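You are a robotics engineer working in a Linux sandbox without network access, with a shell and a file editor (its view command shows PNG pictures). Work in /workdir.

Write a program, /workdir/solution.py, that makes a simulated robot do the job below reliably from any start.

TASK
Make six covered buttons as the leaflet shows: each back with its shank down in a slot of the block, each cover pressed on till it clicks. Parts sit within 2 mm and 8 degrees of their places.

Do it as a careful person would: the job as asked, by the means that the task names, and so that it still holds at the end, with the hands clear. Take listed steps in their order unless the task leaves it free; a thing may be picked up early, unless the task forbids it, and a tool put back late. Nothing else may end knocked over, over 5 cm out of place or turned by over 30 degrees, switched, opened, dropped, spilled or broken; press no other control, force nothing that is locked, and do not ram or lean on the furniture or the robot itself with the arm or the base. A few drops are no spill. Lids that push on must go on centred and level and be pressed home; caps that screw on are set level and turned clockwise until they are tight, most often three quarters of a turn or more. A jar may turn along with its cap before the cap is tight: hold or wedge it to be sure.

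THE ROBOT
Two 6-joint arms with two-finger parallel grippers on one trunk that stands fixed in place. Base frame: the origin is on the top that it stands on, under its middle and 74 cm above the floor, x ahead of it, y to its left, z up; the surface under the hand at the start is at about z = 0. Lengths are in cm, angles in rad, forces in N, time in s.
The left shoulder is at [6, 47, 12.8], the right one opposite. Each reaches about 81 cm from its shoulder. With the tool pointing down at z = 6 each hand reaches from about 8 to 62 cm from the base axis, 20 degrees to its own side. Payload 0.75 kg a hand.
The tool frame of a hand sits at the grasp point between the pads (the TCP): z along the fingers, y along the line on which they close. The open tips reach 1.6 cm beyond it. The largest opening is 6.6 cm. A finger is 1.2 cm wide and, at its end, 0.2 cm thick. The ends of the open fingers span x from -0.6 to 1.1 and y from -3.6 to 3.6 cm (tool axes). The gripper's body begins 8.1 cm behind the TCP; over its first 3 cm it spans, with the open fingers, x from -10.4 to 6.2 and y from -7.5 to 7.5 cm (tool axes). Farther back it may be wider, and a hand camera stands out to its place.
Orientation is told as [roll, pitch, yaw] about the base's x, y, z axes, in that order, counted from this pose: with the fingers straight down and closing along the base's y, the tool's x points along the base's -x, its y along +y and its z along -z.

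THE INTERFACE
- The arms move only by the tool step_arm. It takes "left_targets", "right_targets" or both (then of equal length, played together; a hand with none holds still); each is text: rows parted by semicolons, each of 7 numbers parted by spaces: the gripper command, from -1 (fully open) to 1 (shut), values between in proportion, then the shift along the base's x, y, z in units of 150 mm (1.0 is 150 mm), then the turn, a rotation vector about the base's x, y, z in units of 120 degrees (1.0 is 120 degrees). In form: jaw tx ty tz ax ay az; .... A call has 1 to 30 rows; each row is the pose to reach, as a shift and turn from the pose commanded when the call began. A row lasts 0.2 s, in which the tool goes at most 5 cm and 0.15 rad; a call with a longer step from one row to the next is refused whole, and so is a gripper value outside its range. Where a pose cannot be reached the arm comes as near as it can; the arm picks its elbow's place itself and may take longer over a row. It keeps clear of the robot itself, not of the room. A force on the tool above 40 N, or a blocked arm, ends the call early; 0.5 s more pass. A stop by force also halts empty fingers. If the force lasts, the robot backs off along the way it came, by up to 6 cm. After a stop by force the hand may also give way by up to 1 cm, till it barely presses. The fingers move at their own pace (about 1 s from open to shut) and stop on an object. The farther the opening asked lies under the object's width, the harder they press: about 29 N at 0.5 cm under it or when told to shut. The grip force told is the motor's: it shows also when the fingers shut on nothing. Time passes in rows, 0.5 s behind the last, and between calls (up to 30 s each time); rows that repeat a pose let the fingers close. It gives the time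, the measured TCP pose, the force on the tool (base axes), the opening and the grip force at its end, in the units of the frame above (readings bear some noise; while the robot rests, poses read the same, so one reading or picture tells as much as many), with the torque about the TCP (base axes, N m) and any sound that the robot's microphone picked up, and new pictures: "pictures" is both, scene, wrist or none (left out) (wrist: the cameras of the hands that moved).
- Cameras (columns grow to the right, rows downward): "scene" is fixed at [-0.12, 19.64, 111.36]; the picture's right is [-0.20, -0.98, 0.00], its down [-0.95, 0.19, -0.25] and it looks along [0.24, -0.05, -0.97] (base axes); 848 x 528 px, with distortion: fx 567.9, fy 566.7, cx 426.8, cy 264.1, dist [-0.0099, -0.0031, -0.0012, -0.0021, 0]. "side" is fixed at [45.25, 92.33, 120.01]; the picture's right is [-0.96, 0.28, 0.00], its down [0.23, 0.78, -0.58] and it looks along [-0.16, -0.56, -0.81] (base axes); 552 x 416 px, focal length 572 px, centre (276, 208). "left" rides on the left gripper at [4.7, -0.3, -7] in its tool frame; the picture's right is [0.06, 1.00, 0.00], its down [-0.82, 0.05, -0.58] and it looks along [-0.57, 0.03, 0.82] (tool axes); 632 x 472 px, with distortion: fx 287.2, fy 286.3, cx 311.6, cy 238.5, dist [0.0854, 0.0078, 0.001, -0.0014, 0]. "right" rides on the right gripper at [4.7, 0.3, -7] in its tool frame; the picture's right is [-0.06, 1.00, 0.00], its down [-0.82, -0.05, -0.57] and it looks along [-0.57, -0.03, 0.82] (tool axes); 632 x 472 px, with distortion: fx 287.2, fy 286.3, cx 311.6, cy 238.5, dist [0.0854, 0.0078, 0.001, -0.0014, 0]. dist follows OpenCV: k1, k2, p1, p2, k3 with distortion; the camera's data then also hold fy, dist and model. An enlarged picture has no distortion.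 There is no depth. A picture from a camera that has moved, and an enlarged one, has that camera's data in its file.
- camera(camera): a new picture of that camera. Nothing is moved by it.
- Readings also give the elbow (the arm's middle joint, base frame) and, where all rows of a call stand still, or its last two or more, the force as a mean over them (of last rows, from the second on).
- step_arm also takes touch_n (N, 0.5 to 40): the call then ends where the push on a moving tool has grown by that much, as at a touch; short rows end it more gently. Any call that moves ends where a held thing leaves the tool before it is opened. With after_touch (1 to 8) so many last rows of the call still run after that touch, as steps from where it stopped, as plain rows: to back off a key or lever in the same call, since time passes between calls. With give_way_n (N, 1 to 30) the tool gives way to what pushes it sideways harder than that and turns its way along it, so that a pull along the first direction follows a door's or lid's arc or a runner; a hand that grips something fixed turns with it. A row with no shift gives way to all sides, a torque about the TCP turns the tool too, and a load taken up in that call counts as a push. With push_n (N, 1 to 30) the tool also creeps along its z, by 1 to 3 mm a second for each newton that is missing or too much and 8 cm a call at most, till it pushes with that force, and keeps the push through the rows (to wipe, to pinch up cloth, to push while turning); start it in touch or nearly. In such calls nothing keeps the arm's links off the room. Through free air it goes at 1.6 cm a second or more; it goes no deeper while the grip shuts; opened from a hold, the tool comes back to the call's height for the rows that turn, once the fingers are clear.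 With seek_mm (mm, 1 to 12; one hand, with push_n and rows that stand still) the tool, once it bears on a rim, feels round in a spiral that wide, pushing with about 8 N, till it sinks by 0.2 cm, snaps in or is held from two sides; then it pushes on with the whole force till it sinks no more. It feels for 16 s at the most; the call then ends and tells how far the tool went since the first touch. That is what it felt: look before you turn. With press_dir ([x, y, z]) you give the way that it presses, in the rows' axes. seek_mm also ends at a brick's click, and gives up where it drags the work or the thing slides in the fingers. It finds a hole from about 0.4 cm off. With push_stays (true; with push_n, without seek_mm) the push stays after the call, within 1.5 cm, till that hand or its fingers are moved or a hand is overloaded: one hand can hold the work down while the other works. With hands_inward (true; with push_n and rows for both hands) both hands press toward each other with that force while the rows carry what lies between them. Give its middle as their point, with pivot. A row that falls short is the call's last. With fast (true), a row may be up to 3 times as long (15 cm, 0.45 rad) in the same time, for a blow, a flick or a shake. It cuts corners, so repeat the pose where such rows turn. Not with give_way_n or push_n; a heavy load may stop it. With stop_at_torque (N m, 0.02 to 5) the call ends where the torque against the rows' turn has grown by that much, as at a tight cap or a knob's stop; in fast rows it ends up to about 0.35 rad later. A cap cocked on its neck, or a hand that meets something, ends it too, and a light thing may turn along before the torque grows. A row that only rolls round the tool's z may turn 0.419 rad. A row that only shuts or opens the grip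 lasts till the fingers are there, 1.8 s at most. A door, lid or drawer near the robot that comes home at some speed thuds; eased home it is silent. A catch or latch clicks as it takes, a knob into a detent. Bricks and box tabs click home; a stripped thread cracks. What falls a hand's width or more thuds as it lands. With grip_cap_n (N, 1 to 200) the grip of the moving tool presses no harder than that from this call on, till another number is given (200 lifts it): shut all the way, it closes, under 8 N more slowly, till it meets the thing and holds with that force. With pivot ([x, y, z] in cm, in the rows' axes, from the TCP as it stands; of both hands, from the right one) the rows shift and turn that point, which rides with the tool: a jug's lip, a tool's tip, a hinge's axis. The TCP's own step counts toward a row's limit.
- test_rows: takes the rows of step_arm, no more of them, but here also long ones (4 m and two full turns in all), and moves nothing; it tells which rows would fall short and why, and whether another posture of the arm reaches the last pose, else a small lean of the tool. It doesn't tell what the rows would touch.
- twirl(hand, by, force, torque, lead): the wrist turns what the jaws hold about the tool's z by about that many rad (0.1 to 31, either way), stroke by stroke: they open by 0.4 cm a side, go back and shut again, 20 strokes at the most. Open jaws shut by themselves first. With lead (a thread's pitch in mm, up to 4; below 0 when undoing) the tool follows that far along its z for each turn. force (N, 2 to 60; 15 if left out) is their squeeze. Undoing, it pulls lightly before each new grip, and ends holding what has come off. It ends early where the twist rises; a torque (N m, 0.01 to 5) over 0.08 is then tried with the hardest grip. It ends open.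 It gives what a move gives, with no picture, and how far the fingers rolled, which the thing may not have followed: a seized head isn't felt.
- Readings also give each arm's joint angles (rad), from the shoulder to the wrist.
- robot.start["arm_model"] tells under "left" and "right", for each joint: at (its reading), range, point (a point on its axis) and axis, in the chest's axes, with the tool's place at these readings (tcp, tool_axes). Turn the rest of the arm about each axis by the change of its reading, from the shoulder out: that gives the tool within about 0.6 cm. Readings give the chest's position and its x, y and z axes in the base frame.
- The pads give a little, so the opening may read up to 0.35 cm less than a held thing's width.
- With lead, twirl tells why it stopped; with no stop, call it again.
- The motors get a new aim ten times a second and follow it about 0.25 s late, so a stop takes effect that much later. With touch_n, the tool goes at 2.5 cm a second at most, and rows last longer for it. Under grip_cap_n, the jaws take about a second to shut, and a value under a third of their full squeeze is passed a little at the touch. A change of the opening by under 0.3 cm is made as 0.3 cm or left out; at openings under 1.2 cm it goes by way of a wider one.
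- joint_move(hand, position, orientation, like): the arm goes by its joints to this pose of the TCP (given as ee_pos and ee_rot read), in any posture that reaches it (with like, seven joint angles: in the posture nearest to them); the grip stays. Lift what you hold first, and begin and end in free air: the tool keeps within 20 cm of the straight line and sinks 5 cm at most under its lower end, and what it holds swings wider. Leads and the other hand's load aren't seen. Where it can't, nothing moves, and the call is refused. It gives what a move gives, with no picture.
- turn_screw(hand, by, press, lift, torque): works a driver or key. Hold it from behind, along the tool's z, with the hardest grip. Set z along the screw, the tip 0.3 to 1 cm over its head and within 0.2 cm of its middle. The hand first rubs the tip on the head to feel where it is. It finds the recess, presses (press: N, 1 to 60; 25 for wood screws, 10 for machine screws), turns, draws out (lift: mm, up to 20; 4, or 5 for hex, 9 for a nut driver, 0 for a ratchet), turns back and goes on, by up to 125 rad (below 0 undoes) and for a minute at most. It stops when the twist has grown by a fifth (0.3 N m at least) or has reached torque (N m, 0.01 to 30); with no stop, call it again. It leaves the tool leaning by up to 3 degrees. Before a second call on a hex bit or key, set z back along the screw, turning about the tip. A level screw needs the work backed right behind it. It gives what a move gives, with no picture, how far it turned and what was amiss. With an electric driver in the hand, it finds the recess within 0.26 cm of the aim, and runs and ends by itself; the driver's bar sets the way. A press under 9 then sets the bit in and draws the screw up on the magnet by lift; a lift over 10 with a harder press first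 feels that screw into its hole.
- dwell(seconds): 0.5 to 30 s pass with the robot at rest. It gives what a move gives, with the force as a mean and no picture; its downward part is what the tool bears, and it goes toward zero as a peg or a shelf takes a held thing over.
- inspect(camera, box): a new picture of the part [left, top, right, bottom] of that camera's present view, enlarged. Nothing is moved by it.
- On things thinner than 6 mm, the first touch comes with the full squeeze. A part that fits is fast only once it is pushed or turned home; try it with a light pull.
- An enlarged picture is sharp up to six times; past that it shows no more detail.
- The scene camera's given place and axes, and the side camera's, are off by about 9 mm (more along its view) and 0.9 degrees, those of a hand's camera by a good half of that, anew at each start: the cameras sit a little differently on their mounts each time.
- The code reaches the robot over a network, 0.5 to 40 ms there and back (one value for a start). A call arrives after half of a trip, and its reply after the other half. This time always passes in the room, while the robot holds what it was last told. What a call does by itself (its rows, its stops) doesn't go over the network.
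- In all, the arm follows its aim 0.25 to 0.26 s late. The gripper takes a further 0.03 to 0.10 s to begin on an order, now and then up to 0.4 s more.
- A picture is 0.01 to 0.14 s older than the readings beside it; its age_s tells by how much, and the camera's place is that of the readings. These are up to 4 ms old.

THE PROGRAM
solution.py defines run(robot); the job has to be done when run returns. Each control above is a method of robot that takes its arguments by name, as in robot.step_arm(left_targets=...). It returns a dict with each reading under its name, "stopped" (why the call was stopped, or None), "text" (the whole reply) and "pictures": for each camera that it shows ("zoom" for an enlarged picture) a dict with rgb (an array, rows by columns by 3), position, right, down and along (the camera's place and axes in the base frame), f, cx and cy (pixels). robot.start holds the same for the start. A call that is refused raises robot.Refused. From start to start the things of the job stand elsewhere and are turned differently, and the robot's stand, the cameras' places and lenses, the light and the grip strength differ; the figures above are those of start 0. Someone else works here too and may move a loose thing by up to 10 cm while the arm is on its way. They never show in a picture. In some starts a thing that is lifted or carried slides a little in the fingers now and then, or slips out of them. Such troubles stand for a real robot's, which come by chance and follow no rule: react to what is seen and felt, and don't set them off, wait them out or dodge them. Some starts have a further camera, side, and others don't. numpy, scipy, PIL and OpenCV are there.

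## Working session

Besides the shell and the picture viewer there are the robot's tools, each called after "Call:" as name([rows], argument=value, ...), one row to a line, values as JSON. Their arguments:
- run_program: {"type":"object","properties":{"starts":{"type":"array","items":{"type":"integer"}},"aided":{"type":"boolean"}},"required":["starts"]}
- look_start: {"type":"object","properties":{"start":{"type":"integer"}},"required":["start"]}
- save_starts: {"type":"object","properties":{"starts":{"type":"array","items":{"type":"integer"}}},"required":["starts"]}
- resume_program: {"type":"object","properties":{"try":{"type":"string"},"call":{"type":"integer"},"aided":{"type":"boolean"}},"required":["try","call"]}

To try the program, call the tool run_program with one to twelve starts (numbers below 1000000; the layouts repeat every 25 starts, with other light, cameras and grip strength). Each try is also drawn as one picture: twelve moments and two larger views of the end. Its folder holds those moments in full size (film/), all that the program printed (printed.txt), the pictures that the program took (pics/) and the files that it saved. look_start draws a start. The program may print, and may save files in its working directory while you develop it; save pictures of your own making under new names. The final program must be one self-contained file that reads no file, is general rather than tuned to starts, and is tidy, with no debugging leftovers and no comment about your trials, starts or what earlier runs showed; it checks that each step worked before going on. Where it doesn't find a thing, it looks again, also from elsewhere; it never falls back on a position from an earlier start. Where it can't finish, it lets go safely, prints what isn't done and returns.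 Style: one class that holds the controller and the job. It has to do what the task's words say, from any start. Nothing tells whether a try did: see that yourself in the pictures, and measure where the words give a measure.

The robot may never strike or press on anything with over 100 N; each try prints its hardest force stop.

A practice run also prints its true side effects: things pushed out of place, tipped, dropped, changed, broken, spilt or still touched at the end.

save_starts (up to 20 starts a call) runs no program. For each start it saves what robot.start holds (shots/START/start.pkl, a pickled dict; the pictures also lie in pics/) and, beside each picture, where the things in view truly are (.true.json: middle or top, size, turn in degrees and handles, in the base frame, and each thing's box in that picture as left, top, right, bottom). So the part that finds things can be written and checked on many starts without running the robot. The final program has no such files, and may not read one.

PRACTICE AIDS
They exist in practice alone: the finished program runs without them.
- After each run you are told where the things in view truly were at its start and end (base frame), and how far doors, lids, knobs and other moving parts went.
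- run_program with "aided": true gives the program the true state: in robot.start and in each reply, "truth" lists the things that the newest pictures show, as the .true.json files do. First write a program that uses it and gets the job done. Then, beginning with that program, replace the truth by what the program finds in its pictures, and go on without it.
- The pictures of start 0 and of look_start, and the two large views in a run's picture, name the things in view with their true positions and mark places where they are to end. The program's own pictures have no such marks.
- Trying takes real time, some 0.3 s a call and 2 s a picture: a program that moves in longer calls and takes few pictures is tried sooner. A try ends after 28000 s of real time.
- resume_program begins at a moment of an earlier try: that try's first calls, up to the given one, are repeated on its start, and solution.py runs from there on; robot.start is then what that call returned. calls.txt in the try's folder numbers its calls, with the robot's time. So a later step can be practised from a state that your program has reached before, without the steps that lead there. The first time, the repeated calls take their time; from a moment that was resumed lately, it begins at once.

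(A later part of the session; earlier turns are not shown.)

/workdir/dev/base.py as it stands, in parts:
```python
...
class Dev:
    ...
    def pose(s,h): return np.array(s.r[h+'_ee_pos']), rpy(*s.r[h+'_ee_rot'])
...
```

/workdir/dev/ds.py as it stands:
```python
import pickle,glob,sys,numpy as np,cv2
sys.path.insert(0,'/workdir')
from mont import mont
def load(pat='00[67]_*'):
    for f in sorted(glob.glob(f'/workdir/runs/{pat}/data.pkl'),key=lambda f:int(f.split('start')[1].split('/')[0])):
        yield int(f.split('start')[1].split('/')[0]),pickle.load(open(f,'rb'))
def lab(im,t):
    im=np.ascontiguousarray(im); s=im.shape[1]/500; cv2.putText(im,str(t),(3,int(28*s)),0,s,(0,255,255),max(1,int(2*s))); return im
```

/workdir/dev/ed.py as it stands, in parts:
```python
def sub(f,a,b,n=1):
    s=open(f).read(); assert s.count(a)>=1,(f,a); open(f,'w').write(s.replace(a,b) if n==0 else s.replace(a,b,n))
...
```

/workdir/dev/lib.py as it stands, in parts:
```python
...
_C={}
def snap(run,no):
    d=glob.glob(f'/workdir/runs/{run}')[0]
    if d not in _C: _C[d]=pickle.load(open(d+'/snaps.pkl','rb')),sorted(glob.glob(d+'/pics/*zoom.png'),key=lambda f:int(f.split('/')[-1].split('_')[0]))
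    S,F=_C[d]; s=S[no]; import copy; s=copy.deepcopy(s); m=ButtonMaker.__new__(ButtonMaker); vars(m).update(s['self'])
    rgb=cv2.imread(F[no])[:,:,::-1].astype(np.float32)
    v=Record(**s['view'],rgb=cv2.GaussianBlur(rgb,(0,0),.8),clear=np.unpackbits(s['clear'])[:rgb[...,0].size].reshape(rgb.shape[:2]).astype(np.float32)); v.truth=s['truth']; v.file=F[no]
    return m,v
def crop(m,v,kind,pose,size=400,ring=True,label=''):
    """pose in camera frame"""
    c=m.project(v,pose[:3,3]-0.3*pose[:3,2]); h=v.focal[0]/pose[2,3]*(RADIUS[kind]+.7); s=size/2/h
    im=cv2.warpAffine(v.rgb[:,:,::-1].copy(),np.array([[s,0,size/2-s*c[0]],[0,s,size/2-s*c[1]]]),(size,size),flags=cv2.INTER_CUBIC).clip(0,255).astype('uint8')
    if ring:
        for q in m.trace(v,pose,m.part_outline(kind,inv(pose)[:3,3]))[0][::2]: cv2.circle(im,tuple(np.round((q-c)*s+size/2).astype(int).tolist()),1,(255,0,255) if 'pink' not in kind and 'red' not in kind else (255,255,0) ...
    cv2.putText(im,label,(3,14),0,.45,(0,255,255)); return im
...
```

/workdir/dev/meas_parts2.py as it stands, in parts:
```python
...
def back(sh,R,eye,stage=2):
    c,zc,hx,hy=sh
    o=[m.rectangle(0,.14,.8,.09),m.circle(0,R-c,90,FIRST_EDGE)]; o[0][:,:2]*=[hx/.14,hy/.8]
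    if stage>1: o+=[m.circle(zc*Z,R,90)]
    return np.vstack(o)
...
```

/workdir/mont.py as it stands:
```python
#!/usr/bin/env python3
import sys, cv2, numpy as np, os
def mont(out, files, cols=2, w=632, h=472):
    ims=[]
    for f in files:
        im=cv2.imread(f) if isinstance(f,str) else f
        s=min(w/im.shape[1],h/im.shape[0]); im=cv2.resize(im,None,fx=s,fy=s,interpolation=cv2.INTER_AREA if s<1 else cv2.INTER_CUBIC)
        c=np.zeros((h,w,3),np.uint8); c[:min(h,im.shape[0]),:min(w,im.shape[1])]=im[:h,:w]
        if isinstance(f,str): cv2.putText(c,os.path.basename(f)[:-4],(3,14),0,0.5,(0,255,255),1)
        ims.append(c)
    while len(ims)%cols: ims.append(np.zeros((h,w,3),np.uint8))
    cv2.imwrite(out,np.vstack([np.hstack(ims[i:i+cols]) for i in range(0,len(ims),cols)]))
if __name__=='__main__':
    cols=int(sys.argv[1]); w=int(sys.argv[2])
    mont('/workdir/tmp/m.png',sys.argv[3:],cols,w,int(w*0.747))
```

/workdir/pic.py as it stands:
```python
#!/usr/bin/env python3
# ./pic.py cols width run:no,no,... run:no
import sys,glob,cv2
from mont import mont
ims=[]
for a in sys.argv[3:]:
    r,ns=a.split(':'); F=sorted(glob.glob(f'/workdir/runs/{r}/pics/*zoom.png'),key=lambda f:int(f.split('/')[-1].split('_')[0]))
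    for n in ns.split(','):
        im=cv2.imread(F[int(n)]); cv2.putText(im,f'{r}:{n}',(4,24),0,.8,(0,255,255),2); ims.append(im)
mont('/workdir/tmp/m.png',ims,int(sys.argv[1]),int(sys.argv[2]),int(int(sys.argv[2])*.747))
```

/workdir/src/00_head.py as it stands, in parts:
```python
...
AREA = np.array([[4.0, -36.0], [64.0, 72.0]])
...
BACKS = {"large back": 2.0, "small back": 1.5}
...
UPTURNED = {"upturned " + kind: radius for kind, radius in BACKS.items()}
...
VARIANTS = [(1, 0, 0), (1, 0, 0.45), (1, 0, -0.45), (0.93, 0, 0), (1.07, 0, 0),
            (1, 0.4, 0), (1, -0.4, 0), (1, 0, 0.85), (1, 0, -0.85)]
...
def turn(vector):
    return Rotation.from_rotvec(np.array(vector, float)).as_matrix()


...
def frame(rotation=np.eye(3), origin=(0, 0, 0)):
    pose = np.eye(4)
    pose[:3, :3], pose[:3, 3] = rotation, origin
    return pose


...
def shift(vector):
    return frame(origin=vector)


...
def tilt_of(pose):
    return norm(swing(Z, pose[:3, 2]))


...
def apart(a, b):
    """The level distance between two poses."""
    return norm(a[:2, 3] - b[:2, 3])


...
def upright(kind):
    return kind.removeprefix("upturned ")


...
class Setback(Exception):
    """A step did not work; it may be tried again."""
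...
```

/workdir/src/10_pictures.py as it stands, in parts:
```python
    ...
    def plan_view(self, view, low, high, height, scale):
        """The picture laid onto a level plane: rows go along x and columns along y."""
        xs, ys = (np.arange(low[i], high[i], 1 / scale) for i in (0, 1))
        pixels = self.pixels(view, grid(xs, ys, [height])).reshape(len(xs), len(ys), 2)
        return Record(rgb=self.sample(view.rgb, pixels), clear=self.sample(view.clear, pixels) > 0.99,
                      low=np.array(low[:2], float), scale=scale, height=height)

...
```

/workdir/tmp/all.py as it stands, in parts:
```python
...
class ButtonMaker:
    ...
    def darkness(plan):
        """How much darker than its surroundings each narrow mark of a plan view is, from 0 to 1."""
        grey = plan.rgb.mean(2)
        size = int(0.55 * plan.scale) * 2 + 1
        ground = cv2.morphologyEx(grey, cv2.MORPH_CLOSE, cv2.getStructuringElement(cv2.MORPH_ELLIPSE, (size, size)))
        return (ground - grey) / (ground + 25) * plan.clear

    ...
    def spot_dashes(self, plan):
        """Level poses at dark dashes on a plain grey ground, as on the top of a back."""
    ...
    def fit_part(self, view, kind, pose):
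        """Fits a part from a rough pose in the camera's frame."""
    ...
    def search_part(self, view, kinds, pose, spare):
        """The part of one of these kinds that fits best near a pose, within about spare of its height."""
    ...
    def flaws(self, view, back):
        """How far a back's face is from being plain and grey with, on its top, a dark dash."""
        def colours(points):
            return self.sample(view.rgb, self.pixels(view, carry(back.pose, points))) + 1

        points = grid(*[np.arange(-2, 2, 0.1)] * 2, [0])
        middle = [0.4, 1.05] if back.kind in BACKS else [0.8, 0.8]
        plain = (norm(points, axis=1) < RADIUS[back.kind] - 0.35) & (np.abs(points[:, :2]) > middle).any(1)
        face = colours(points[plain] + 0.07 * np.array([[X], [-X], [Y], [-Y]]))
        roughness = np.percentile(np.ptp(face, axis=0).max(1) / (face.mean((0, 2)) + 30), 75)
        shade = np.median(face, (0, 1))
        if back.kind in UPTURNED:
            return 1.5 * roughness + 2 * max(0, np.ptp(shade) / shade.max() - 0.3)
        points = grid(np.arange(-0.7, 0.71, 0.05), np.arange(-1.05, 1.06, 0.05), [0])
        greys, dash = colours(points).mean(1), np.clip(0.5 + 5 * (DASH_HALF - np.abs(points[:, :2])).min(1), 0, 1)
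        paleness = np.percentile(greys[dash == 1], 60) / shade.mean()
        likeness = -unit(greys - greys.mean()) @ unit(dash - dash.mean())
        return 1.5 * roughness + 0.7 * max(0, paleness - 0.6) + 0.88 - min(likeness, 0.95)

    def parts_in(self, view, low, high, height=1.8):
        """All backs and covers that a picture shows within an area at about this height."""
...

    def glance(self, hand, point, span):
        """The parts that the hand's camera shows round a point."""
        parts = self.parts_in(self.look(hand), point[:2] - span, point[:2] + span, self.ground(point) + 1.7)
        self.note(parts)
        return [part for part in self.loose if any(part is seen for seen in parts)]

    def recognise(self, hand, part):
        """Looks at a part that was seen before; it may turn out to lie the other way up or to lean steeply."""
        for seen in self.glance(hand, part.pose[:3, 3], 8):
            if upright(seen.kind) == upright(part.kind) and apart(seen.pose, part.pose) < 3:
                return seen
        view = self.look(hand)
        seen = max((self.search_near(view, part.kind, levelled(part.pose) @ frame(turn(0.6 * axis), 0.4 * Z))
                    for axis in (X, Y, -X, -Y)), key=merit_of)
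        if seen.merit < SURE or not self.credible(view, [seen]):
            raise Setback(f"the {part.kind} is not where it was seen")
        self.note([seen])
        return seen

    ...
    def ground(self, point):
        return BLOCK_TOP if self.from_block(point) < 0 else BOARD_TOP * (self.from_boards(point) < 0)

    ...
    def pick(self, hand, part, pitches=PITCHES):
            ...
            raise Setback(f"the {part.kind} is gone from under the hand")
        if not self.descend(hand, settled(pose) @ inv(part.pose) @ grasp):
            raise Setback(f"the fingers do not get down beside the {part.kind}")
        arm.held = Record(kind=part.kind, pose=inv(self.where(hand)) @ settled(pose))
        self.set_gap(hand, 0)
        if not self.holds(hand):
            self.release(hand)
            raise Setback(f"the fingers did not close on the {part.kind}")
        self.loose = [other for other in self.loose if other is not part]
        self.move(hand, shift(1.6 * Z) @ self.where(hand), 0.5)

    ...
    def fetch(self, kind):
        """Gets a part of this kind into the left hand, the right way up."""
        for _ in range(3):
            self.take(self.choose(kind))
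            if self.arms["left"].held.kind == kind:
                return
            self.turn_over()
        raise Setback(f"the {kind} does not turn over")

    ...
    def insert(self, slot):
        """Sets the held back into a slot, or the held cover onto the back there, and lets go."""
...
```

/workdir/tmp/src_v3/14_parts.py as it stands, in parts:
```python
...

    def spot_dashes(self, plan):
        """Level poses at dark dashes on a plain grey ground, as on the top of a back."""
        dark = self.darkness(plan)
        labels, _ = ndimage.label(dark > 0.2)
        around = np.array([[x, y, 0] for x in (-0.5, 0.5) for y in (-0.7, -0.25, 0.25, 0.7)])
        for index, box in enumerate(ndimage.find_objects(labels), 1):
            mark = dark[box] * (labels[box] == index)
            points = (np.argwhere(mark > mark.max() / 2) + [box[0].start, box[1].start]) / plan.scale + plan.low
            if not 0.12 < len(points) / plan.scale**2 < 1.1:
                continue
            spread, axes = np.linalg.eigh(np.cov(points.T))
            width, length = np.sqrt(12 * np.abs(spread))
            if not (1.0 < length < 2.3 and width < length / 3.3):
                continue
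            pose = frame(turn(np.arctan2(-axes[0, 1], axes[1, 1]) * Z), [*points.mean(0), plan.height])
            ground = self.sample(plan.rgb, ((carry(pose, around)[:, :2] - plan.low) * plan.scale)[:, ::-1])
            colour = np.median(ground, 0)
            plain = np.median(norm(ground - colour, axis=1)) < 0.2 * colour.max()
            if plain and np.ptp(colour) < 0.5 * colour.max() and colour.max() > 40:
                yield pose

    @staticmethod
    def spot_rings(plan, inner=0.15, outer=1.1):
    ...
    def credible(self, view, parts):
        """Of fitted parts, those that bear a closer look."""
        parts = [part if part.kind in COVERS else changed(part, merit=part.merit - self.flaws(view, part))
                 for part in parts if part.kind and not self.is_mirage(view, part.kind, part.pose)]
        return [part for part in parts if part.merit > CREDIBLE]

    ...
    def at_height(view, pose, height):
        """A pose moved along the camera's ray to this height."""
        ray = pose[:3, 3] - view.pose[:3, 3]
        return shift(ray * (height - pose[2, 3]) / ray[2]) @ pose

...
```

View /workdir/tmp/m.png

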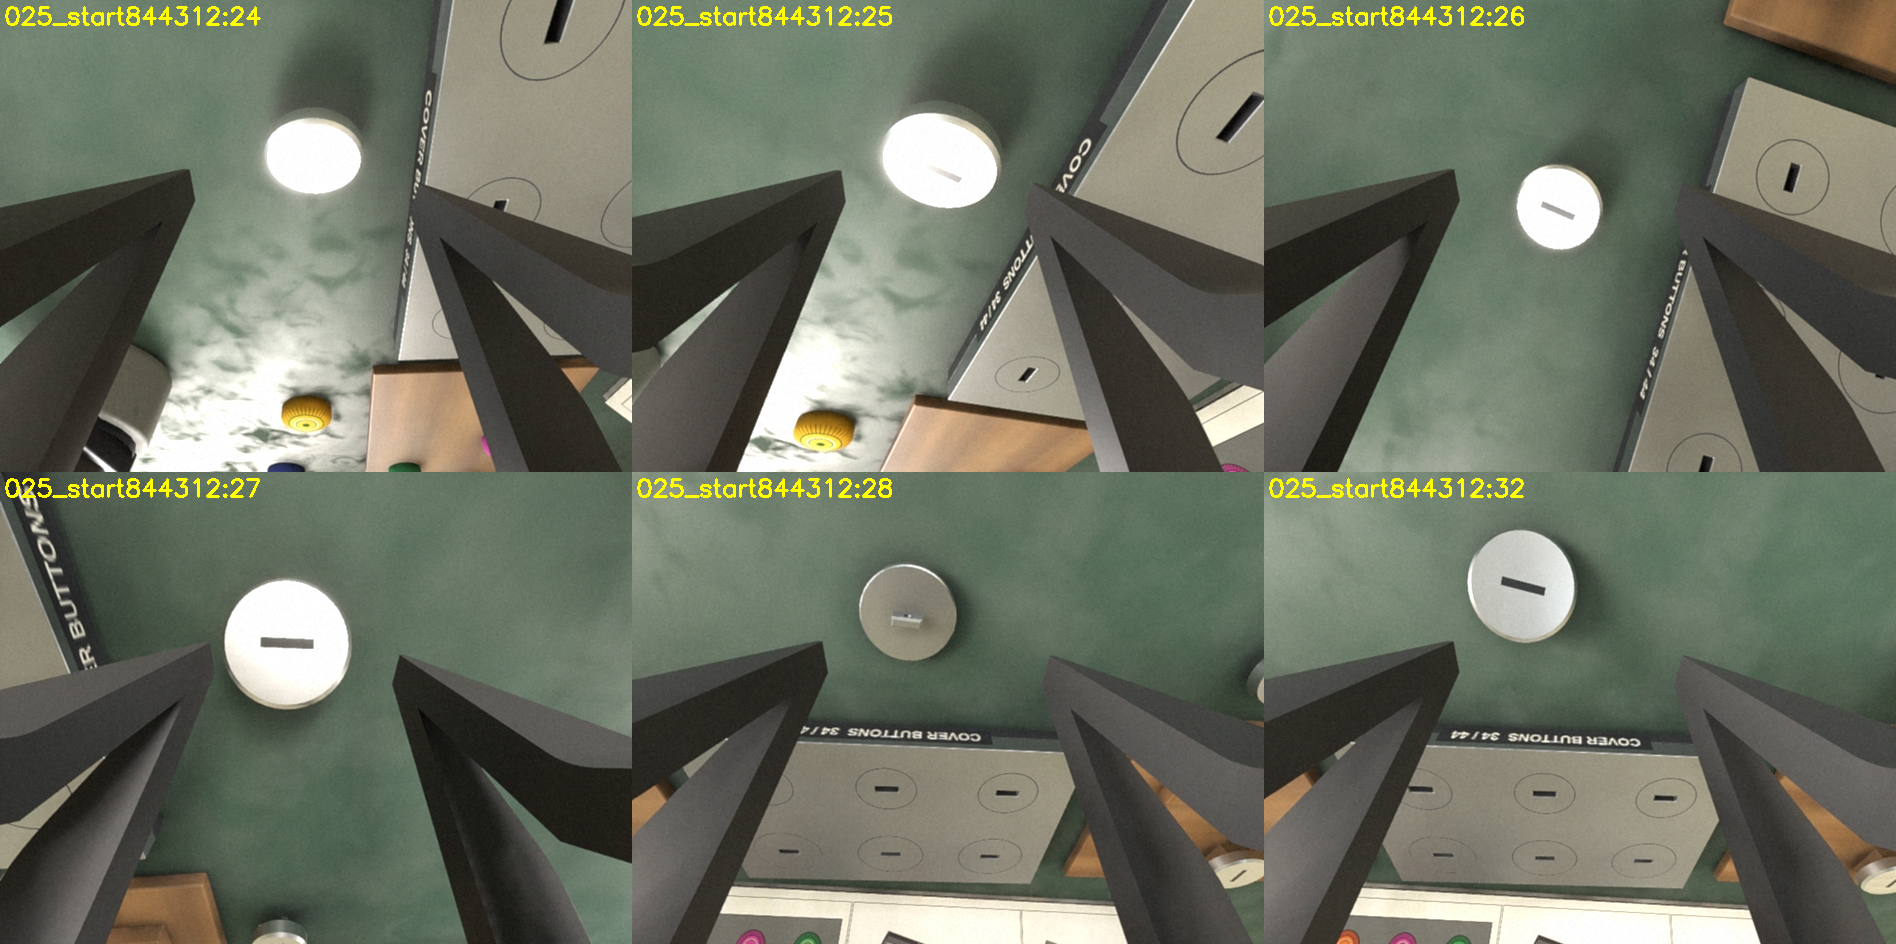

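```bash
cd /workdir && cat dev/ed.py && cat > tmp/e1.py <<'EOF'
import sys; sys.path.insert(0,'dev')
from ed import *
sub(R,'''        if back.kind in UPTURNED:
            return 1.5 * roughness + 2 * max(0, np.ptp(shade) / shade.max() - 0.3)
''','''        if back.kind in UPTURNED:
            dazzled = bool(view.hand) and shade.min() > 243
            return 1.5 * roughness + 2 * max(0, np.ptp(shade) / shade.max() - 0.3) + dazzled
''')
sub(S,'''            if upright(seen.kind) == upright(part.kind) and apart(seen.pose, part.pose) < 3:
                return seen
''','''            if upright(seen.kind) == upright(part.kind) and apart(seen.pose, part.pose) < 3:
                self.forget(part)
                return seen
''')
sub(S,'''    def glance(self''','''    def forget(self, part):
        self.loose = [other for other in self.loose if other is not part]

    def glance(self''')
sub(J,'''        self.loose = [other for other in self.loose if other is not part]
''','''        self.forget(part)
''')
sub(J,'''[0.62])
        place = ''','''[0.62])
        if self.arms["left"].held.kind == kind:
            raise Setback(f"the {kind} is the right way up after all")
        place = ''')
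EOF
python tmp/e1.py && diff -r src tmp/src_v3; sed -n 95,175p runs/025_start888716/log.txt | cut -c1-200 | grep -v nudge
```

```text
def sub(f,a,b,n=1):
    s=open(f).read(); assert s.count(a)>=1,(f,a); open(f,'w').write(s.replace(a,b) if n==0 else s.replace(a,b,n))
def swap(f,name,new):
    import re
    s=open(f).read(); a=s.index(f'    def {name}(')
    m=re.search(r'\n\n+(    (def |@|# ---)|def )',s[a:]); b=a+m.start()+1 if m else len(s)
    open(f,'w').write(s[:a]+new.strip('\n')+'\n'+s[b:])
H,P,T,R,A,M,S,J=[f'/workdir/src/{n}.py' for n in '00_head 10_pictures 12_things 14_parts 20_arm 22_motion 30_survey 40_job'.split()]
diff -r src/14_parts.py tmp/src_v3/14_parts.py
110,111c110
<             dazzled = bool(view.hand) and shade.min() > 243
<             return 1.5 * roughness + 2 * max(0, np.ptp(shade) / shade.max() - 0.3) + dazzled
---
>             return 1.5 * roughness + 2 * max(0, np.ptp(shade) / shade.max() - 0.3)
diff -r src/30_survey.py tmp/src_v3/30_survey.py
99,101d98
<     def forget(self, part):
<         self.loose = [other for other in self.loose if other is not part]
< 
112d108
<                 self.forget(part)
diff -r src/40_job.py tmp/src_v3/40_job.py
105c105
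<         self.forget(part)
---
>         self.loose = [other for other in self.loose if other is not part]
178,179d177
<         if self.arms["left"].held.kind == kind:
<             raise Setback(f"the {kind} is the right way up after all")
97   set_gap(left, 0) ->  3.86 [28.72 57.49  2.37]t3y-48 room 11.4
98  insert(0) @241s
99     ! {'stopped': 'stopped in row 11 (left hand): the held thing left the tool; the commanded pose is now the measured one', 'stopped in row 11 (left hand)': 'the held thing left the tool; the comm
99   insert(0) SETBACK the left arm was stopped: stopped in row 11 (left hand): the held thing left the tool; the commanded pose is now the measured one pic25 gaps 0.0 6.6
100 set_gap(left, 0) ->  0.0 [30.12 39.92  7.2 ]t2y-38 room 11.8
101 set_gap(left, 5.30) ->  5.31 [30.12 39.92  7.2 ]t2y-38 room 11.8
102 survey() @245s
104  find_block(pic26, (15, -10), (48, 38)) -> [29.03  8.67  3.62]t2y0 
111 survey() ->  (large back[28.11 46.7   1.5 ]t0y-39m0.98, orange cover[ 52.99 -21.9    1.4 ]t0y-0m0.97, green cover[ 24.85 -23.92   2.2 ]t0y0m0.96, yellow cover[10.76 -0.06  1.4 ]t0y0m0.96, pink cov
      TRUTH 
111 do_step(large back, 0) @289s
111  plan_grasp(left, large back[28.11 46.7   1.5 ]t0y-39m0.98) -> (2.01, [28.15 46.37  2.3 ]t0y-84) 
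111  plan_grasp(right, large back[28.11 46.7   1.5 ]t0y-39m0.98) -> (inf, None) 
111  pick(left, large back[28.11 46.7   1.5 ]t0y-39m0.98) @290s
111   plan_grasp(left, large back[28.11 46.7   1.5 ]t0y-39m0.98, (0, -0.15, 0.15, -0.30, 0.30, -0.45, 0.45, -0.60, 0.60)) -> (2.01, [28.15 46.37  2.3 ]t0y-84) 
114   glance(left, [28.11 46.7   1.5 ], 8) -> (small back[32.5  41.59  2.33]t2y90m1.01, upturned large back[28.3  46.81  1.44]t13y0m0.89) 
114   plan_grasp(left, upturned large back[28.3  46.81  1.44]t0y-0m0.89, (0, -0.15, 0.15, -0.30, 0.30, -0.45, 0.45, -0.60, 0.60)) -> (0.13, [28.46 46.52  2.64]t0y-60) 
116   refit(pic35, upturned large back, [28.3  46.81  1.44]t0y-0) -> [28.36 46.62  1.49]t9y-0 
120   set_gap(left, 0) ->  3.82 [28.53 46.27  2.61]t0y-60 room 9.2
121  turn_over() @308s
121   lay_down(left, [39. 50.  0.]t0y-0) @308s
130    set_gap(left, 5.30) ->  5.29 [39.32 50.02  2.55]t0y-0 room 14.1
131   lay_down(left, [39. 50.  0.]t0y-0) -> upturned large back[38.94 50.03  1.33]t0y60m1.00 
131   pick(left, upturned large back[38.94 50.03  1.33]t0y60m1.00, (0.62)) @321s
131    plan_grasp(left, upturned large back[38.94 50.03  1.33]t0y60m1.00, (0.62)) -> (4.18, [39.96 50.03  2.19]t36y0) 
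133    glance(left, [38.94 50.03  1.33], 8) -> (large back[38.67 50.1   1.37]t23y19m0.92) 
133    plan_grasp(left, large back[38.67 50.1   1.37]t23y19m0.92, (0.62)) -> (4.35, [39.43 50.36  2.1 ]t13y19) 
135    refit(pic37, large back, [38.67 50.1   1.37]t23y19) -> [38.7  50.07  1.42]t23y19 
139    set_gap(left, 0) ->  3.86 [39.34 50.33  2.  ]t13y18 room 11.9
154   set_gap(left, 0) ->  3.96 [39.39 49.42  2.06]t52y-59 room 2.9
156   set_gap(left, 5.30) ->  5.27 [38.61 50.5   1.4 ]t54y-57 room 0.0
157  plan_grasp(left, large back[39.  50.   1.4]t0y-60m1.00) -> (0.24, [39.16 49.71  2.2 ]t0y-60) 
157  plan_grasp(right, large back[39.  50.   1.4]t0y-60m1.00) -> (inf, None) 
157  pick(left, large back[39.  50.   1.4]t0y-60m1.00) @354s
157   plan_grasp(left, large back[39.  50.   1.4]t0y-60m1.00, (0, -0.15, 0.15, -0.30, 0.30, -0.45, 0.45, -0.60, 0.60)) -> (0.24, [39.16 49.71  2.2 ]t0y-60) 
159   glance(left, [39.  50.   1.4], 8) -> (upturned large back[39.41 50.57  0.89]t3y-0m0.95) 
159   plan_grasp(left, upturned large back[39.41 50.57  0.89]t0y-0m0.95, (0, -0.15, 0.15, -0.30, 0.30, -0.45, 0.45, -0.60, 0.60)) -> (0.10, [39.64 50.33  2.09]t0y-45) 
161   refit(pic39, upturned large back, [39.41 50.57  0.89]t0y-0) -> [39.51 50.51  0.81]t2y-0 
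165   set_gap(left, 0) ->  3.84 [39.74 50.21  2.01]t0y-45 room 11.8
166  turn_over() @366s
166   lay_down(left, [40.5 50.   0. ]t0y-0) @366s
177    set_gap(left, 5.30) ->  5.34 [40.75 50.22  1.98]t1y15 room 12.8
178   lay_down(left, [40.5 50.   0. ]t0y-0) -> upturned large back[40.36 50.1   0.75]t0y60m1.00 
178   pick(left, upturned large back[40.36 50.1   0.75]t0y60m1.00, (0.62)) @384s
178    plan_grasp(left, upturned large back[40.36 50.1   0.75]t0y60m1.00, (0.62)) -> (4.18, [41.35 50.37  1.61]t36y15) 
180    glance(left, [40.36 50.1   0.75], 8) -> (upturned large back[40.31 50.32  0.66]t4y-0m0.92) 
180    plan_grasp(left, upturned large back[40.31 50.32  0.66]t0y0m0.92, (0.62)) -> (4.24, [41.3  50.58  1.52]t36y15) 
182    refit(pic41, upturned large back, [40.31 50.32  0.66]t0y0) -> [40.33 50.28  0.59]t2y0 
188    set_gap(left, 0) ->  3.82 [41.28 50.57  1.37]t36y15 room 3.0
```

```bash
cd /workdir && cat dev/t5.py; cat dev/lib.py
```

```text
from lib import *
import lib,time
out=pickle.load(open('../tmp/flips.pkl','rb')); M_=[]
for r,no,kind,c,tilt,hand,dist,t in out:
    m,v=snap(r,no)
    if v.focal[0]/dist<9: continue
    true=np.round((m.block[:3,3]-[3.7,4,2])/5)*5+[3.7,4,2]; c=c+m.block[:3,3]-true
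    sp=8 if hand else 20
    if m.sample(v.clear,m.pixels(v,m.circle(c,RADIUS[kind],24)[:,:3])).mean()<.9: continue
    P=m.parts_in(v,c[:2]-sp,c[:2]+sp,c[2]+0.9 if hand else 1.8)
    near=[p for p in P if apart(m.at_height(v,p.pose,c[2]),shift(c))<2.5]
    if near and near[0].kind=='upturned '+kind: M_.append(near[0].merit)
    else: print('miss',r,no,hand,dist,tilt,[(p.kind,round(p.merit,2)) for p in near])
    o=[(p.kind[9:14],np.round(p.pose[:3,3],1).tolist(),round(p.merit,2)) for p in P if p.kind in UPTURNED and not any(p is q for q in near)]
    if o and '222' not in r: print('other',r,no,o)
print(len(M_),np.percentile(M_,[0,5,50]))
import glob,sys
sys.path.insert(0,'/workdir/dev')
from ds import *
exec(compile(''.join(open(f).read() for f in sorted(glob.glob('/workdir/src/*.py'))),'/workdir/tmp/all.py','exec'))
open('/workdir/tmp/all.py','w').write(''.join(open(f).read() for f in sorted(glob.glob('/workdir/src/*.py'))))
np.set_printoptions(precision=3,suppress=True,linewidth=170)
def draw(m,view,pose,outline,im=None,col=(0,0,255),r=1):
    if im is None: im=np.ascontiguousarray(view.rgb[:,:,::-1]).astype('uint8')
    for q in m.trace(view,pose,outline)[0]:
        if np.all(abs(q)<5000): cv2.circle(im,(int(round(q[0])),int(round(q[1]))),r,col,-1)
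    return im
def maker(d):
    m=ButtonMaker.__new__(ButtonMaker); m.scene_error=np.eye(4); st=d['start']; m.state=dict(st); m.arms={}; m.robot=Record(start=st)
    for hand in HANDS:
        a=st['arm_model'][hand]; c=np.array([a['point'][1],a['point'][3],a['point'][5],a['tcp']]); p=st['pictures'][hand]
        cam=inv(m.reading(hand))@frame(Rotation.from_matrix(np.column_stack([p['right'],p['down'],p['along']])).as_matrix(),p['position'])
        m.arms[hand]=Record(shoulder=c[0]+st['chest position'],lengths=norm(np.diff(c,axis=0),axis=1),gap=OPEN,camera=cam,offsets=np.zeros(6))
    m.where=m.reading
    return m
def getview(m,p):
    m.state.update(p['read']); return m.as_view(p,p['cam'] if p['cam'] in HANDS else None)
_C={}
def snap(run,no):
    d=glob.glob(f'/workdir/runs/{run}')[0]
    if d not in _C: _C[d]=pickle.load(open(d+'/snaps.pkl','rb')),sorted(glob.glob(d+'/pics/*zoom.png'),key=lambda f:int(f.split('/')[-1].split('_')[0]))
    S,F=_C[d]; s=S[no]; import copy; s=copy.deepcopy(s); m=ButtonMaker.__new__(ButtonMaker); vars(m).update(s['self'])
    rgb=cv2.imread(F[no])[:,:,::-1].astype(np.float32)
    v=Record(**s['view'],rgb=cv2.GaussianBlur(rgb,(0,0),.8),clear=np.unpackbits(s['clear'])[:rgb[...,0].size].reshape(rgb.shape[:2]).astype(np.float32)); v.truth=s['truth']; v.file=F[no]
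    return m,v
def crop(m,v,kind,pose,size=400,ring=True,label=''):
    """pose in camera frame"""
    c=m.project(v,pose[:3,3]-0.3*pose[:3,2]); h=v.focal[0]/pose[2,3]*(RADIUS[kind]+.7); s=size/2/h
    im=cv2.warpAffine(v.rgb[:,:,::-1].copy(),np.array([[s,0,size/2-s*c[0]],[0,s,size/2-s*c[1]]]),(size,size),flags=cv2.INTER_CUBIC).clip(0,255).astype('uint8')
    if ring:
        for q in m.trace(v,pose,m.part_outline(kind,inv(pose)[:3,3]))[0][::2]: cv2.circle(im,tuple(np.round((q-c)*s+size/2).astype(int).tolist()),1,(255,0,255) if 'pink' not in kind and 'red' not in kind else (255,255,0),-1)
    cv2.putText(im,label,(3,14),0,.45,(0,255,255)); return im
def bench(f='/workdir/tmp/bench.pkl',want=lambda b:True):
    for b in pickle.load(open(f,'rb')):
        if want(b):
            yield Record(**{**vars(b),'view':Record(**{**vars(b.view),'rgb':b.view.rgb.astype(np.float32),'clear':b.view.clear.astype(np.float32)})})
M0=ButtonMaker.__new__(ButtonMaker)
```

```bash
cd /workdir && ./pic.py 3 632 025_start888716:34,35,36
```

```text
(no output)
```

View /workdir/tmp/m.png

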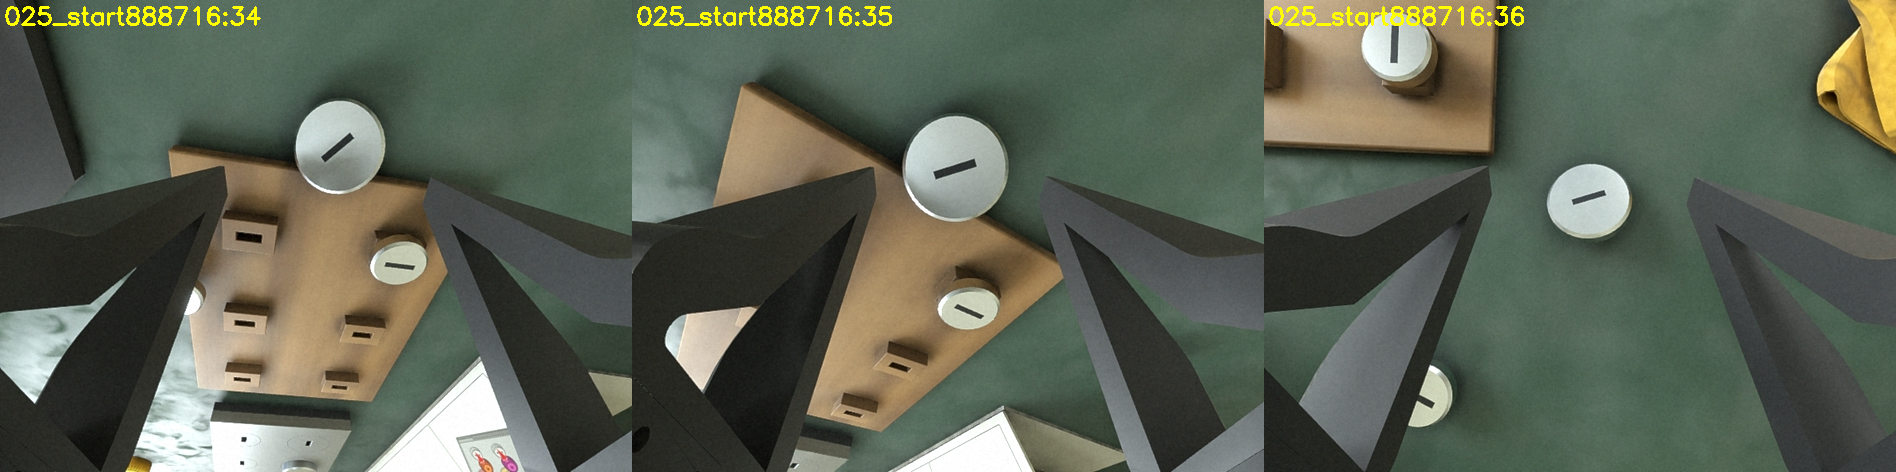

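```bash
cd /workdir/dev && cat > t13.py <<'EOF'
from lib import *
m,v=snap('025_start888716',34)
c=np.array([28.11,46.7,1.5]); h=m.ground(c)+1.7
plan=m.plan_view(v,c[:2]-8,c[:2]+8,h,12)
print(h,[p[:3,3] for p in m.spot_dashes(plan)])
for p in m.spot_dashes(plan):
    q=m.search_part(v,BACKS,p,1.2); print(q.kind,q.merit,q.pose[:3,3],np.degrees(tilt_of(q.pose)),q.kind and m.flaws(v,q))
dark=m.darkness(plan)
labels,_=ndimage.label(dark>0.2)
for index, box in enumerate(ndimage.find_objects(labels), 1):
    mark = dark[box] * (labels[box] == index)
    points = (np.argwhere(mark > mark.max() / 2) + [box[0].start, box[1].start]) / plan.scale + plan.low
    if norm(points.mean(0)-c[:2])<2 and len(points)>3:
        spread, axes = np.linalg.eigh(np.cov(points.T)); print(points.mean(0),len(points)/144,np.sqrt(12*abs(spread)))
cv2.imwrite('../tmp/m.png',cv2.resize(np.hstack([plan.rgb[:,:,::-1],np.dstack([dark*255]*3)]),None,fx=4,fy=4))
EOF
python t13.py; grep -n "def darkness" -A8 ../src/*.py; grep -n "VARIANTS\|^CRED\|^SURE" ../src/00_head.py
```

```text
1.7 [array([32.673, 41.082,  1.7  ])]
small back 0.9616869412958026 [32.498 41.597  2.329] 2.246386009080915 -0.049732625
[28.099 46.938] 0.4375 [0.279 1.57 ]
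../src/12_things.py:21:    def darkness(plan):
../src/12_things.py-22-        """How much darker than its surroundings each narrow mark of a plan view is, from 0 to 1."""
../src/12_things.py-23-        grey = plan.rgb.mean(2)
../src/12_things.py-24-        size = int(0.55 * plan.scale) * 2 + 1
../src/12_things.py-25-        ground = cv2.morphologyEx(grey, cv2.MORPH_CLOSE, cv2.getStructuringElement(cv2.MORPH_ELLIPSE, (size, size)))
../src/12_things.py-26-        return (ground - grey) / (ground + 25) * plan.clear
../src/12_things.py-27-
../src/12_things.py-28-    def block_guesses(self, view, low, high):
../src/12_things.py-29-        """The likeliest rough poses of the block within an area, from the pattern of its slots."""
22:CREDIBLE, SURE = 0.64, 0.77
54:VARIANTS = [(1, 0, 0), (1, 0, 0.45), (1, 0, -0.45), (0.93, 0, 0), (1.07, 0, 0),[ WARN:0@0.295] global loadsave.cpp:1063 imwrite_ Unsupported depth image for selected encoder is fallbacked to CV_8U.
```

View /workdir/tmp/m.png

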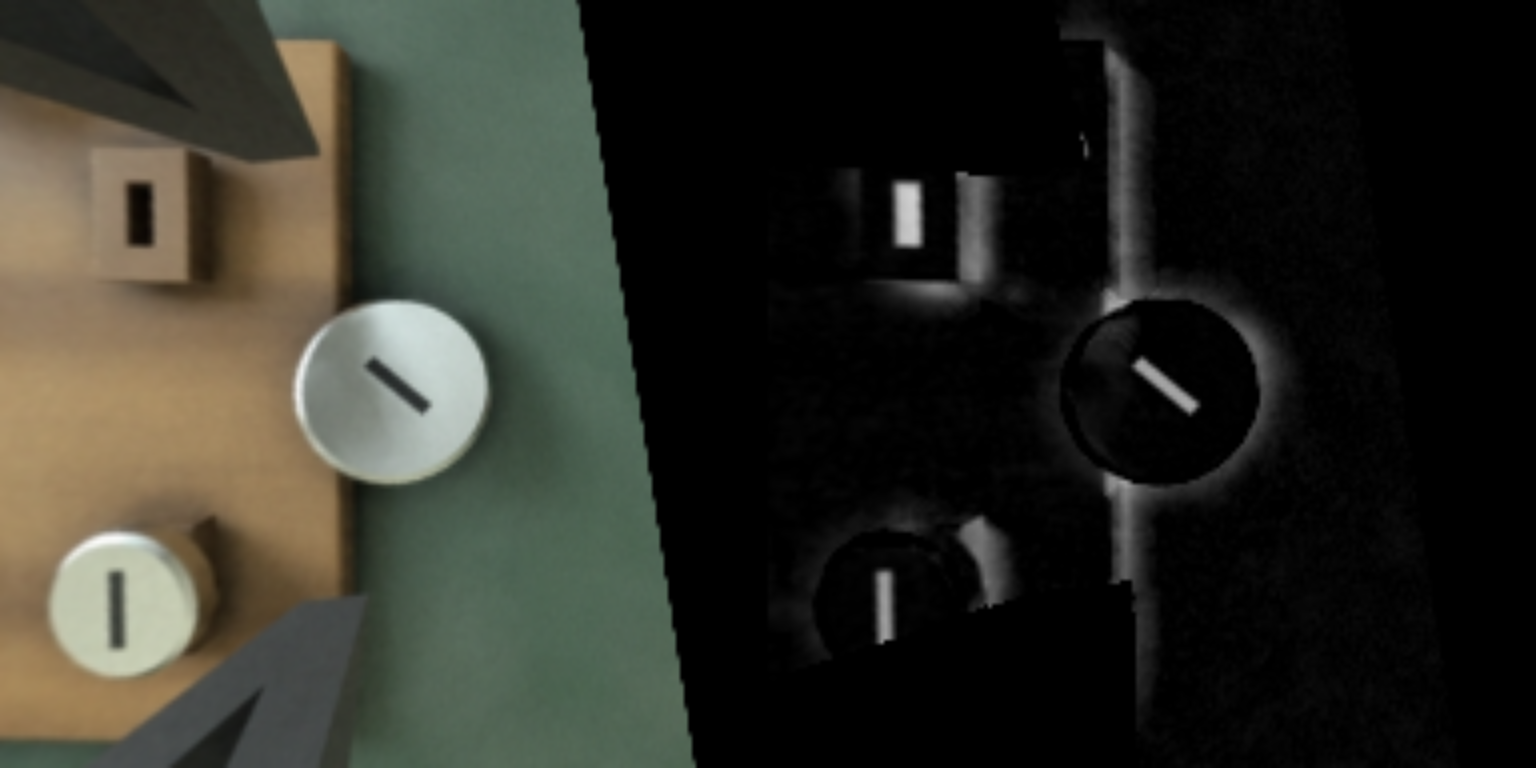

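```bash
cd /workdir/dev && cat evalscene.py; ls ../runs | awk -F_ '{print $1}' | uniq -c | tail -12; grep -n "snaps\|def \|tag" wrap.py
```

```text
from lib import *
import lib,time,re
for d in sorted(glob.glob(f'/workdir/runs/{sys.argv[1]}')):
    run=d.split('/')[-1]; lib._C.clear(); snap(run,0); S=list(lib._C.values())[0][0]
    sc=[i for i,s in enumerate(S) if s['view']['hand'] is None]
    ends=[i for i in sc if i+1 not in sc and all(i-k in sc for k in range(8))]
    for e in ends:
        t0=time.time(); parts=[]; size=np.ptp(AREA,axis=0)/[2,3]; th={}; m,v=snap(run,e-6); B=m.find_boards(v)
        for no,low in zip(range(e-5,e+1),AREA[0]+size*grid(range(2),range(3))-2):
            m,v=snap(run,no); m.boards=B; parts+=[changed(p,pose=m.at_height(v,p.pose,m.ground(m.at_height(v,p.pose,2)[:3,3])+1.5)) for p in m.parts_in(v,low,low+size+4)]
            th.update({(t['name'],tuple(t['centre'])):dict(t) for t in v.truth if t['name'].endswith(('n back','n cover'))})
        th=list(th.values()); th=[t for t in th if not any(u['centre'][2]>t['centre'][2] and norm(np.subtract(u['centre'],t['centre'])[:2])<1 for u in th)]
        parts=m.distinct(sorted(parts,key=merit_of,reverse=True)); out=[]; es=[0]
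        for p in parts:
            t=min(th,key=lambda t:norm(t['centre'][:2]-p.pose[:2,3])); er=norm(t['centre'][:2]-p.pose[:2,3])
            if er>2 or t['name'].replace('button ','')!=p.kind: out.append(f'WRONG {p.kind} {p.pose[:2,3].round()} {p.merit:.2f}')
            else: t['hit']=p.merit
            es+=[apart(p.pose,m.seat(k,s)) for s,k in m.filled.items() if apart(p.pose,m.seat(k,s))<3]
        out+=[f"MISS {t['name']} {t['centre']} {t['tilt']}" for t in th if 'hit' not in t]
        m,v=snap(run,e-7); old=m.block; b=m.find_block(v,[15,-10],[48,38])
        print(run[9:],e,len(B),f'{time.time()-t0:.0f}s min',round(min(t.get('hit',1) for t in th),2),f'seat {max(es):.2f}','block',None if b is None else f'{m.fit_block(v,b,.3).share:.2f} {apart(old,m.at_height(v,b,2)):.2f}',*out)
      3 013
      1 014
     12 015
     12 016
      6 017
     12 018
      4 020
      3 021
      3 022
      6 023
      1 024
     12 025
7:    def __init__(s,r): s.r=r; s.start=r.start; s.Refused=r.Refused; s.n=0; s.last=r.start.get('truth') or []; s.t0=time.time(); s.scene={}
8:    def __getattr__(s,name):
10:        def g(**k):
20:def fmt(v):
30:def wrap(name,pre):
32:    def g(self,*a,**k):
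57:def look(self,camera,box=None):
63:def run(robot):
68:        open('log.txt','w').write('\n'.join(LOG)+'\n'); pickle.dump(SNAPS,open('snaps.pkl','wb'))
```

```bash
cd /workdir && sed -i 's/plain = np.median(norm(ground - colour, axis=1)) < 0.2 \* colour.max()/plain = np.median(norm(ground - colour, axis=1)) < 0.45 * colour.max()/' src/14_parts.py && cd dev && cat > t14.py <<'EOF'
from lib import *
import lib,time,inspect,textwrap
sys.path.insert(0,'/workdir'); from mont import mont
src=open('/workdir/tmp/src_v3/14_parts.py').read(); a=src.index('    def spot_dashes'); b=src.index('    @staticmethod')
ns=dict(vars(lib)); exec(textwrap.dedent(src[a:b]),ns); old=ns['spot_dashes']
ims=[];n=0;ex=0
for d in sorted(sum((glob.glob(f'/workdir/runs/{p}') for p in sys.argv[2:]),[])):
    run=d.split('/')[-1]; lib._C.clear(); snap(run,0); S=list(lib._C.values())[0][0]
    for no in range(len(S)):
        m,v=snap(run,no)
        if m.block is None or not all(a.calibrated for a in m.arms.values()): continue
        if v.hand:
            c=m.at_height(v,v.pose@shift(10*Z),1.7)[:2,3]; lo,hi=c-12,c+12
        else:
            if v.focal[0]<1000: continue
            lo,hi=AREA
        plan=m.plan_view(v,lo,hi,1.8,12); O=list(old(m,plan)); n+=1
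        for p in m.spot_dashes(plan):
            if any(apart(p,q)<.01 for q in O): continue
            ex+=1
            for q in m.credible(v,[m.search_part(v,BACKS,p,1.2)]):
                ims.append(crop(m,v,q.kind,inv(v.pose)@q.pose,200,False,f'{run[9:]}:{no} {q.kind[0]}{q.merit:.2f}'))
print(n,ex,len(ims)); mont(sys.argv[1],ims[:60],10,190,190)
EOF
(OMP_NUM_THREADS=1 timeout 560 python t14.py /workdir/tmp/m.png '025*' & OMP_NUM_THREADS=1 timeout 560 python t14.py /workdir/tmp/m2.png '02[0-3]*' ; wait)
```

```text
1109 1132 2
```

View /workdir/tmp/m.png

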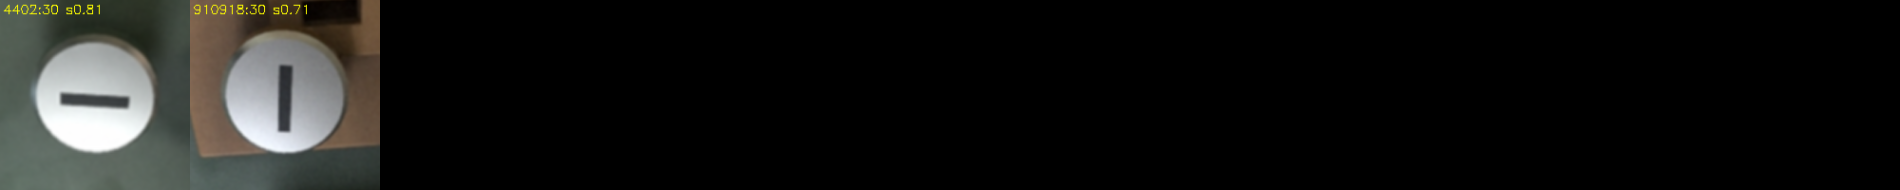

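```bash
cd /workdir/dev && (OMP_NUM_THREADS=1 timeout 570 python t5.py & OMP_NUM_THREADS=1 timeout 570 python t14.py /workdir/tmp/m2.png '02[012]*' ; wait)
```

```text
other 017_start209 67 [('small', [41.1, 53.2, 1.5], np.float64(0.92))]
miss 017_start227 259 left 24 180 []
miss 017_start227 260 left 23 180 []
71 [0.864 0.883 0.919]
660 935 1
```

```bash
cd /workdir/dev && cat >> t13.py <<'EOF'
ims=[]
for p in m.spot_dashes(plan):
    if apart(p,shift(c))<2:
        g=inv(v.pose)@p
        for (distance,*tilt) in VARIANTS:
            f=m.fit_part(v,'large back',frame(g[:3,:3]@turn([*tilt,0]),distance*g[:3,3])); print(distance,tilt,round(f.share,2),round(f.shown,2),(v.pose@f.pose)[:3,3],np.degrees(tilt_of(v.pose@f.pose)))
            ims.append(crop(m,v,'large back',f.pose,300))
sys.path.insert(0,'/workdir'); from mont import mont
if ims: mont('/workdir/tmp/m.png',ims,5,300,300)
print([(p.kind,p.merit) for p in m.parts_in(v,c[:2]-8,c[:2]+8,h)])
EOF
python t13.py
```

```text
1.7 [array([28.099, 46.938,  1.7  ]), array([30.799, 46.077,  1.7  ]), array([32.673, 41.082,  1.7  ])]
large back 0.8313979528924721 [28.124 46.884  1.489] 22.48626189626142 0.11777840567985265
small back 0.49364551826358866 [30.804 46.095  1.825] 52.96123773577178 0.9087661578762382
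small back 0.9616869412958026 [32.498 41.597  2.329] 2.246386009080915 -0.049732625
[28.099 46.938] 0.4375 [0.279 1.57 ]
1 [0, 0] 0.83 1.0 [28.123 46.884  1.491] 22.460384520824977
1 [0, 0.45] 0.83 1.0 [28.124 46.884  1.489] 22.474003571359056
1 [0, -0.45] 0.83 1.0 [28.123 46.884  1.49 ] 22.49134342024829
0.93 [0, 0] 0.83 1.0 [28.124 46.884  1.489] 22.476245284242225
1.07 [0, 0] 0.83 1.0 [28.123 46.884  1.49 ] 22.434480197907067
1 [0.4, 0] 0.83 1.0 [28.124 46.884  1.489] 22.48626189626142
1 [-0.4, 0] 0.83 1.0 [28.124 46.884  1.489] 22.489813748228578
1 [0, 0.85] 0.45 1.0 [28.051 46.947  1.404] 60.41532313496628
1 [0, -0.85] 0.83 1.0 [28.124 46.884  1.489] 22.474360876816093
[('small back', np.float64(1.011419566780269)), ('large back', np.float64(0.7136195472126194))][ WARN:0@1.346] global loadsave.cpp:1063 imwrite_ Unsupported depth image for selected encoder is fallbacked to CV_8U.
```

View /workdir/tmp/m.png

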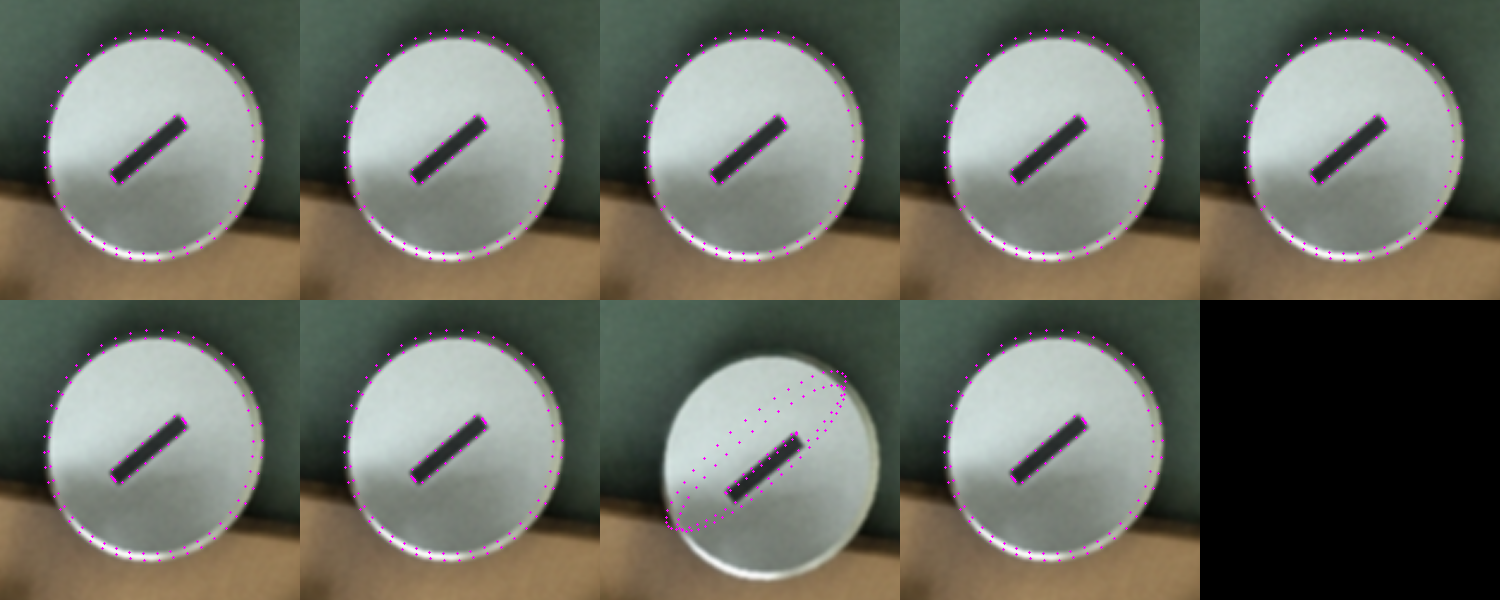

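```bash
cd /workdir && rm -rf tmp/src_v4 && cp -r src tmp/src_v4 && cat src/*.py dev/wrap.py > solution.py && python -c "import ast;ast.parse(open('solution.py').read())" && df -h /workdir | tail -1
```

```text
/dev/vda        252G  7.5G   74G  10% /
```

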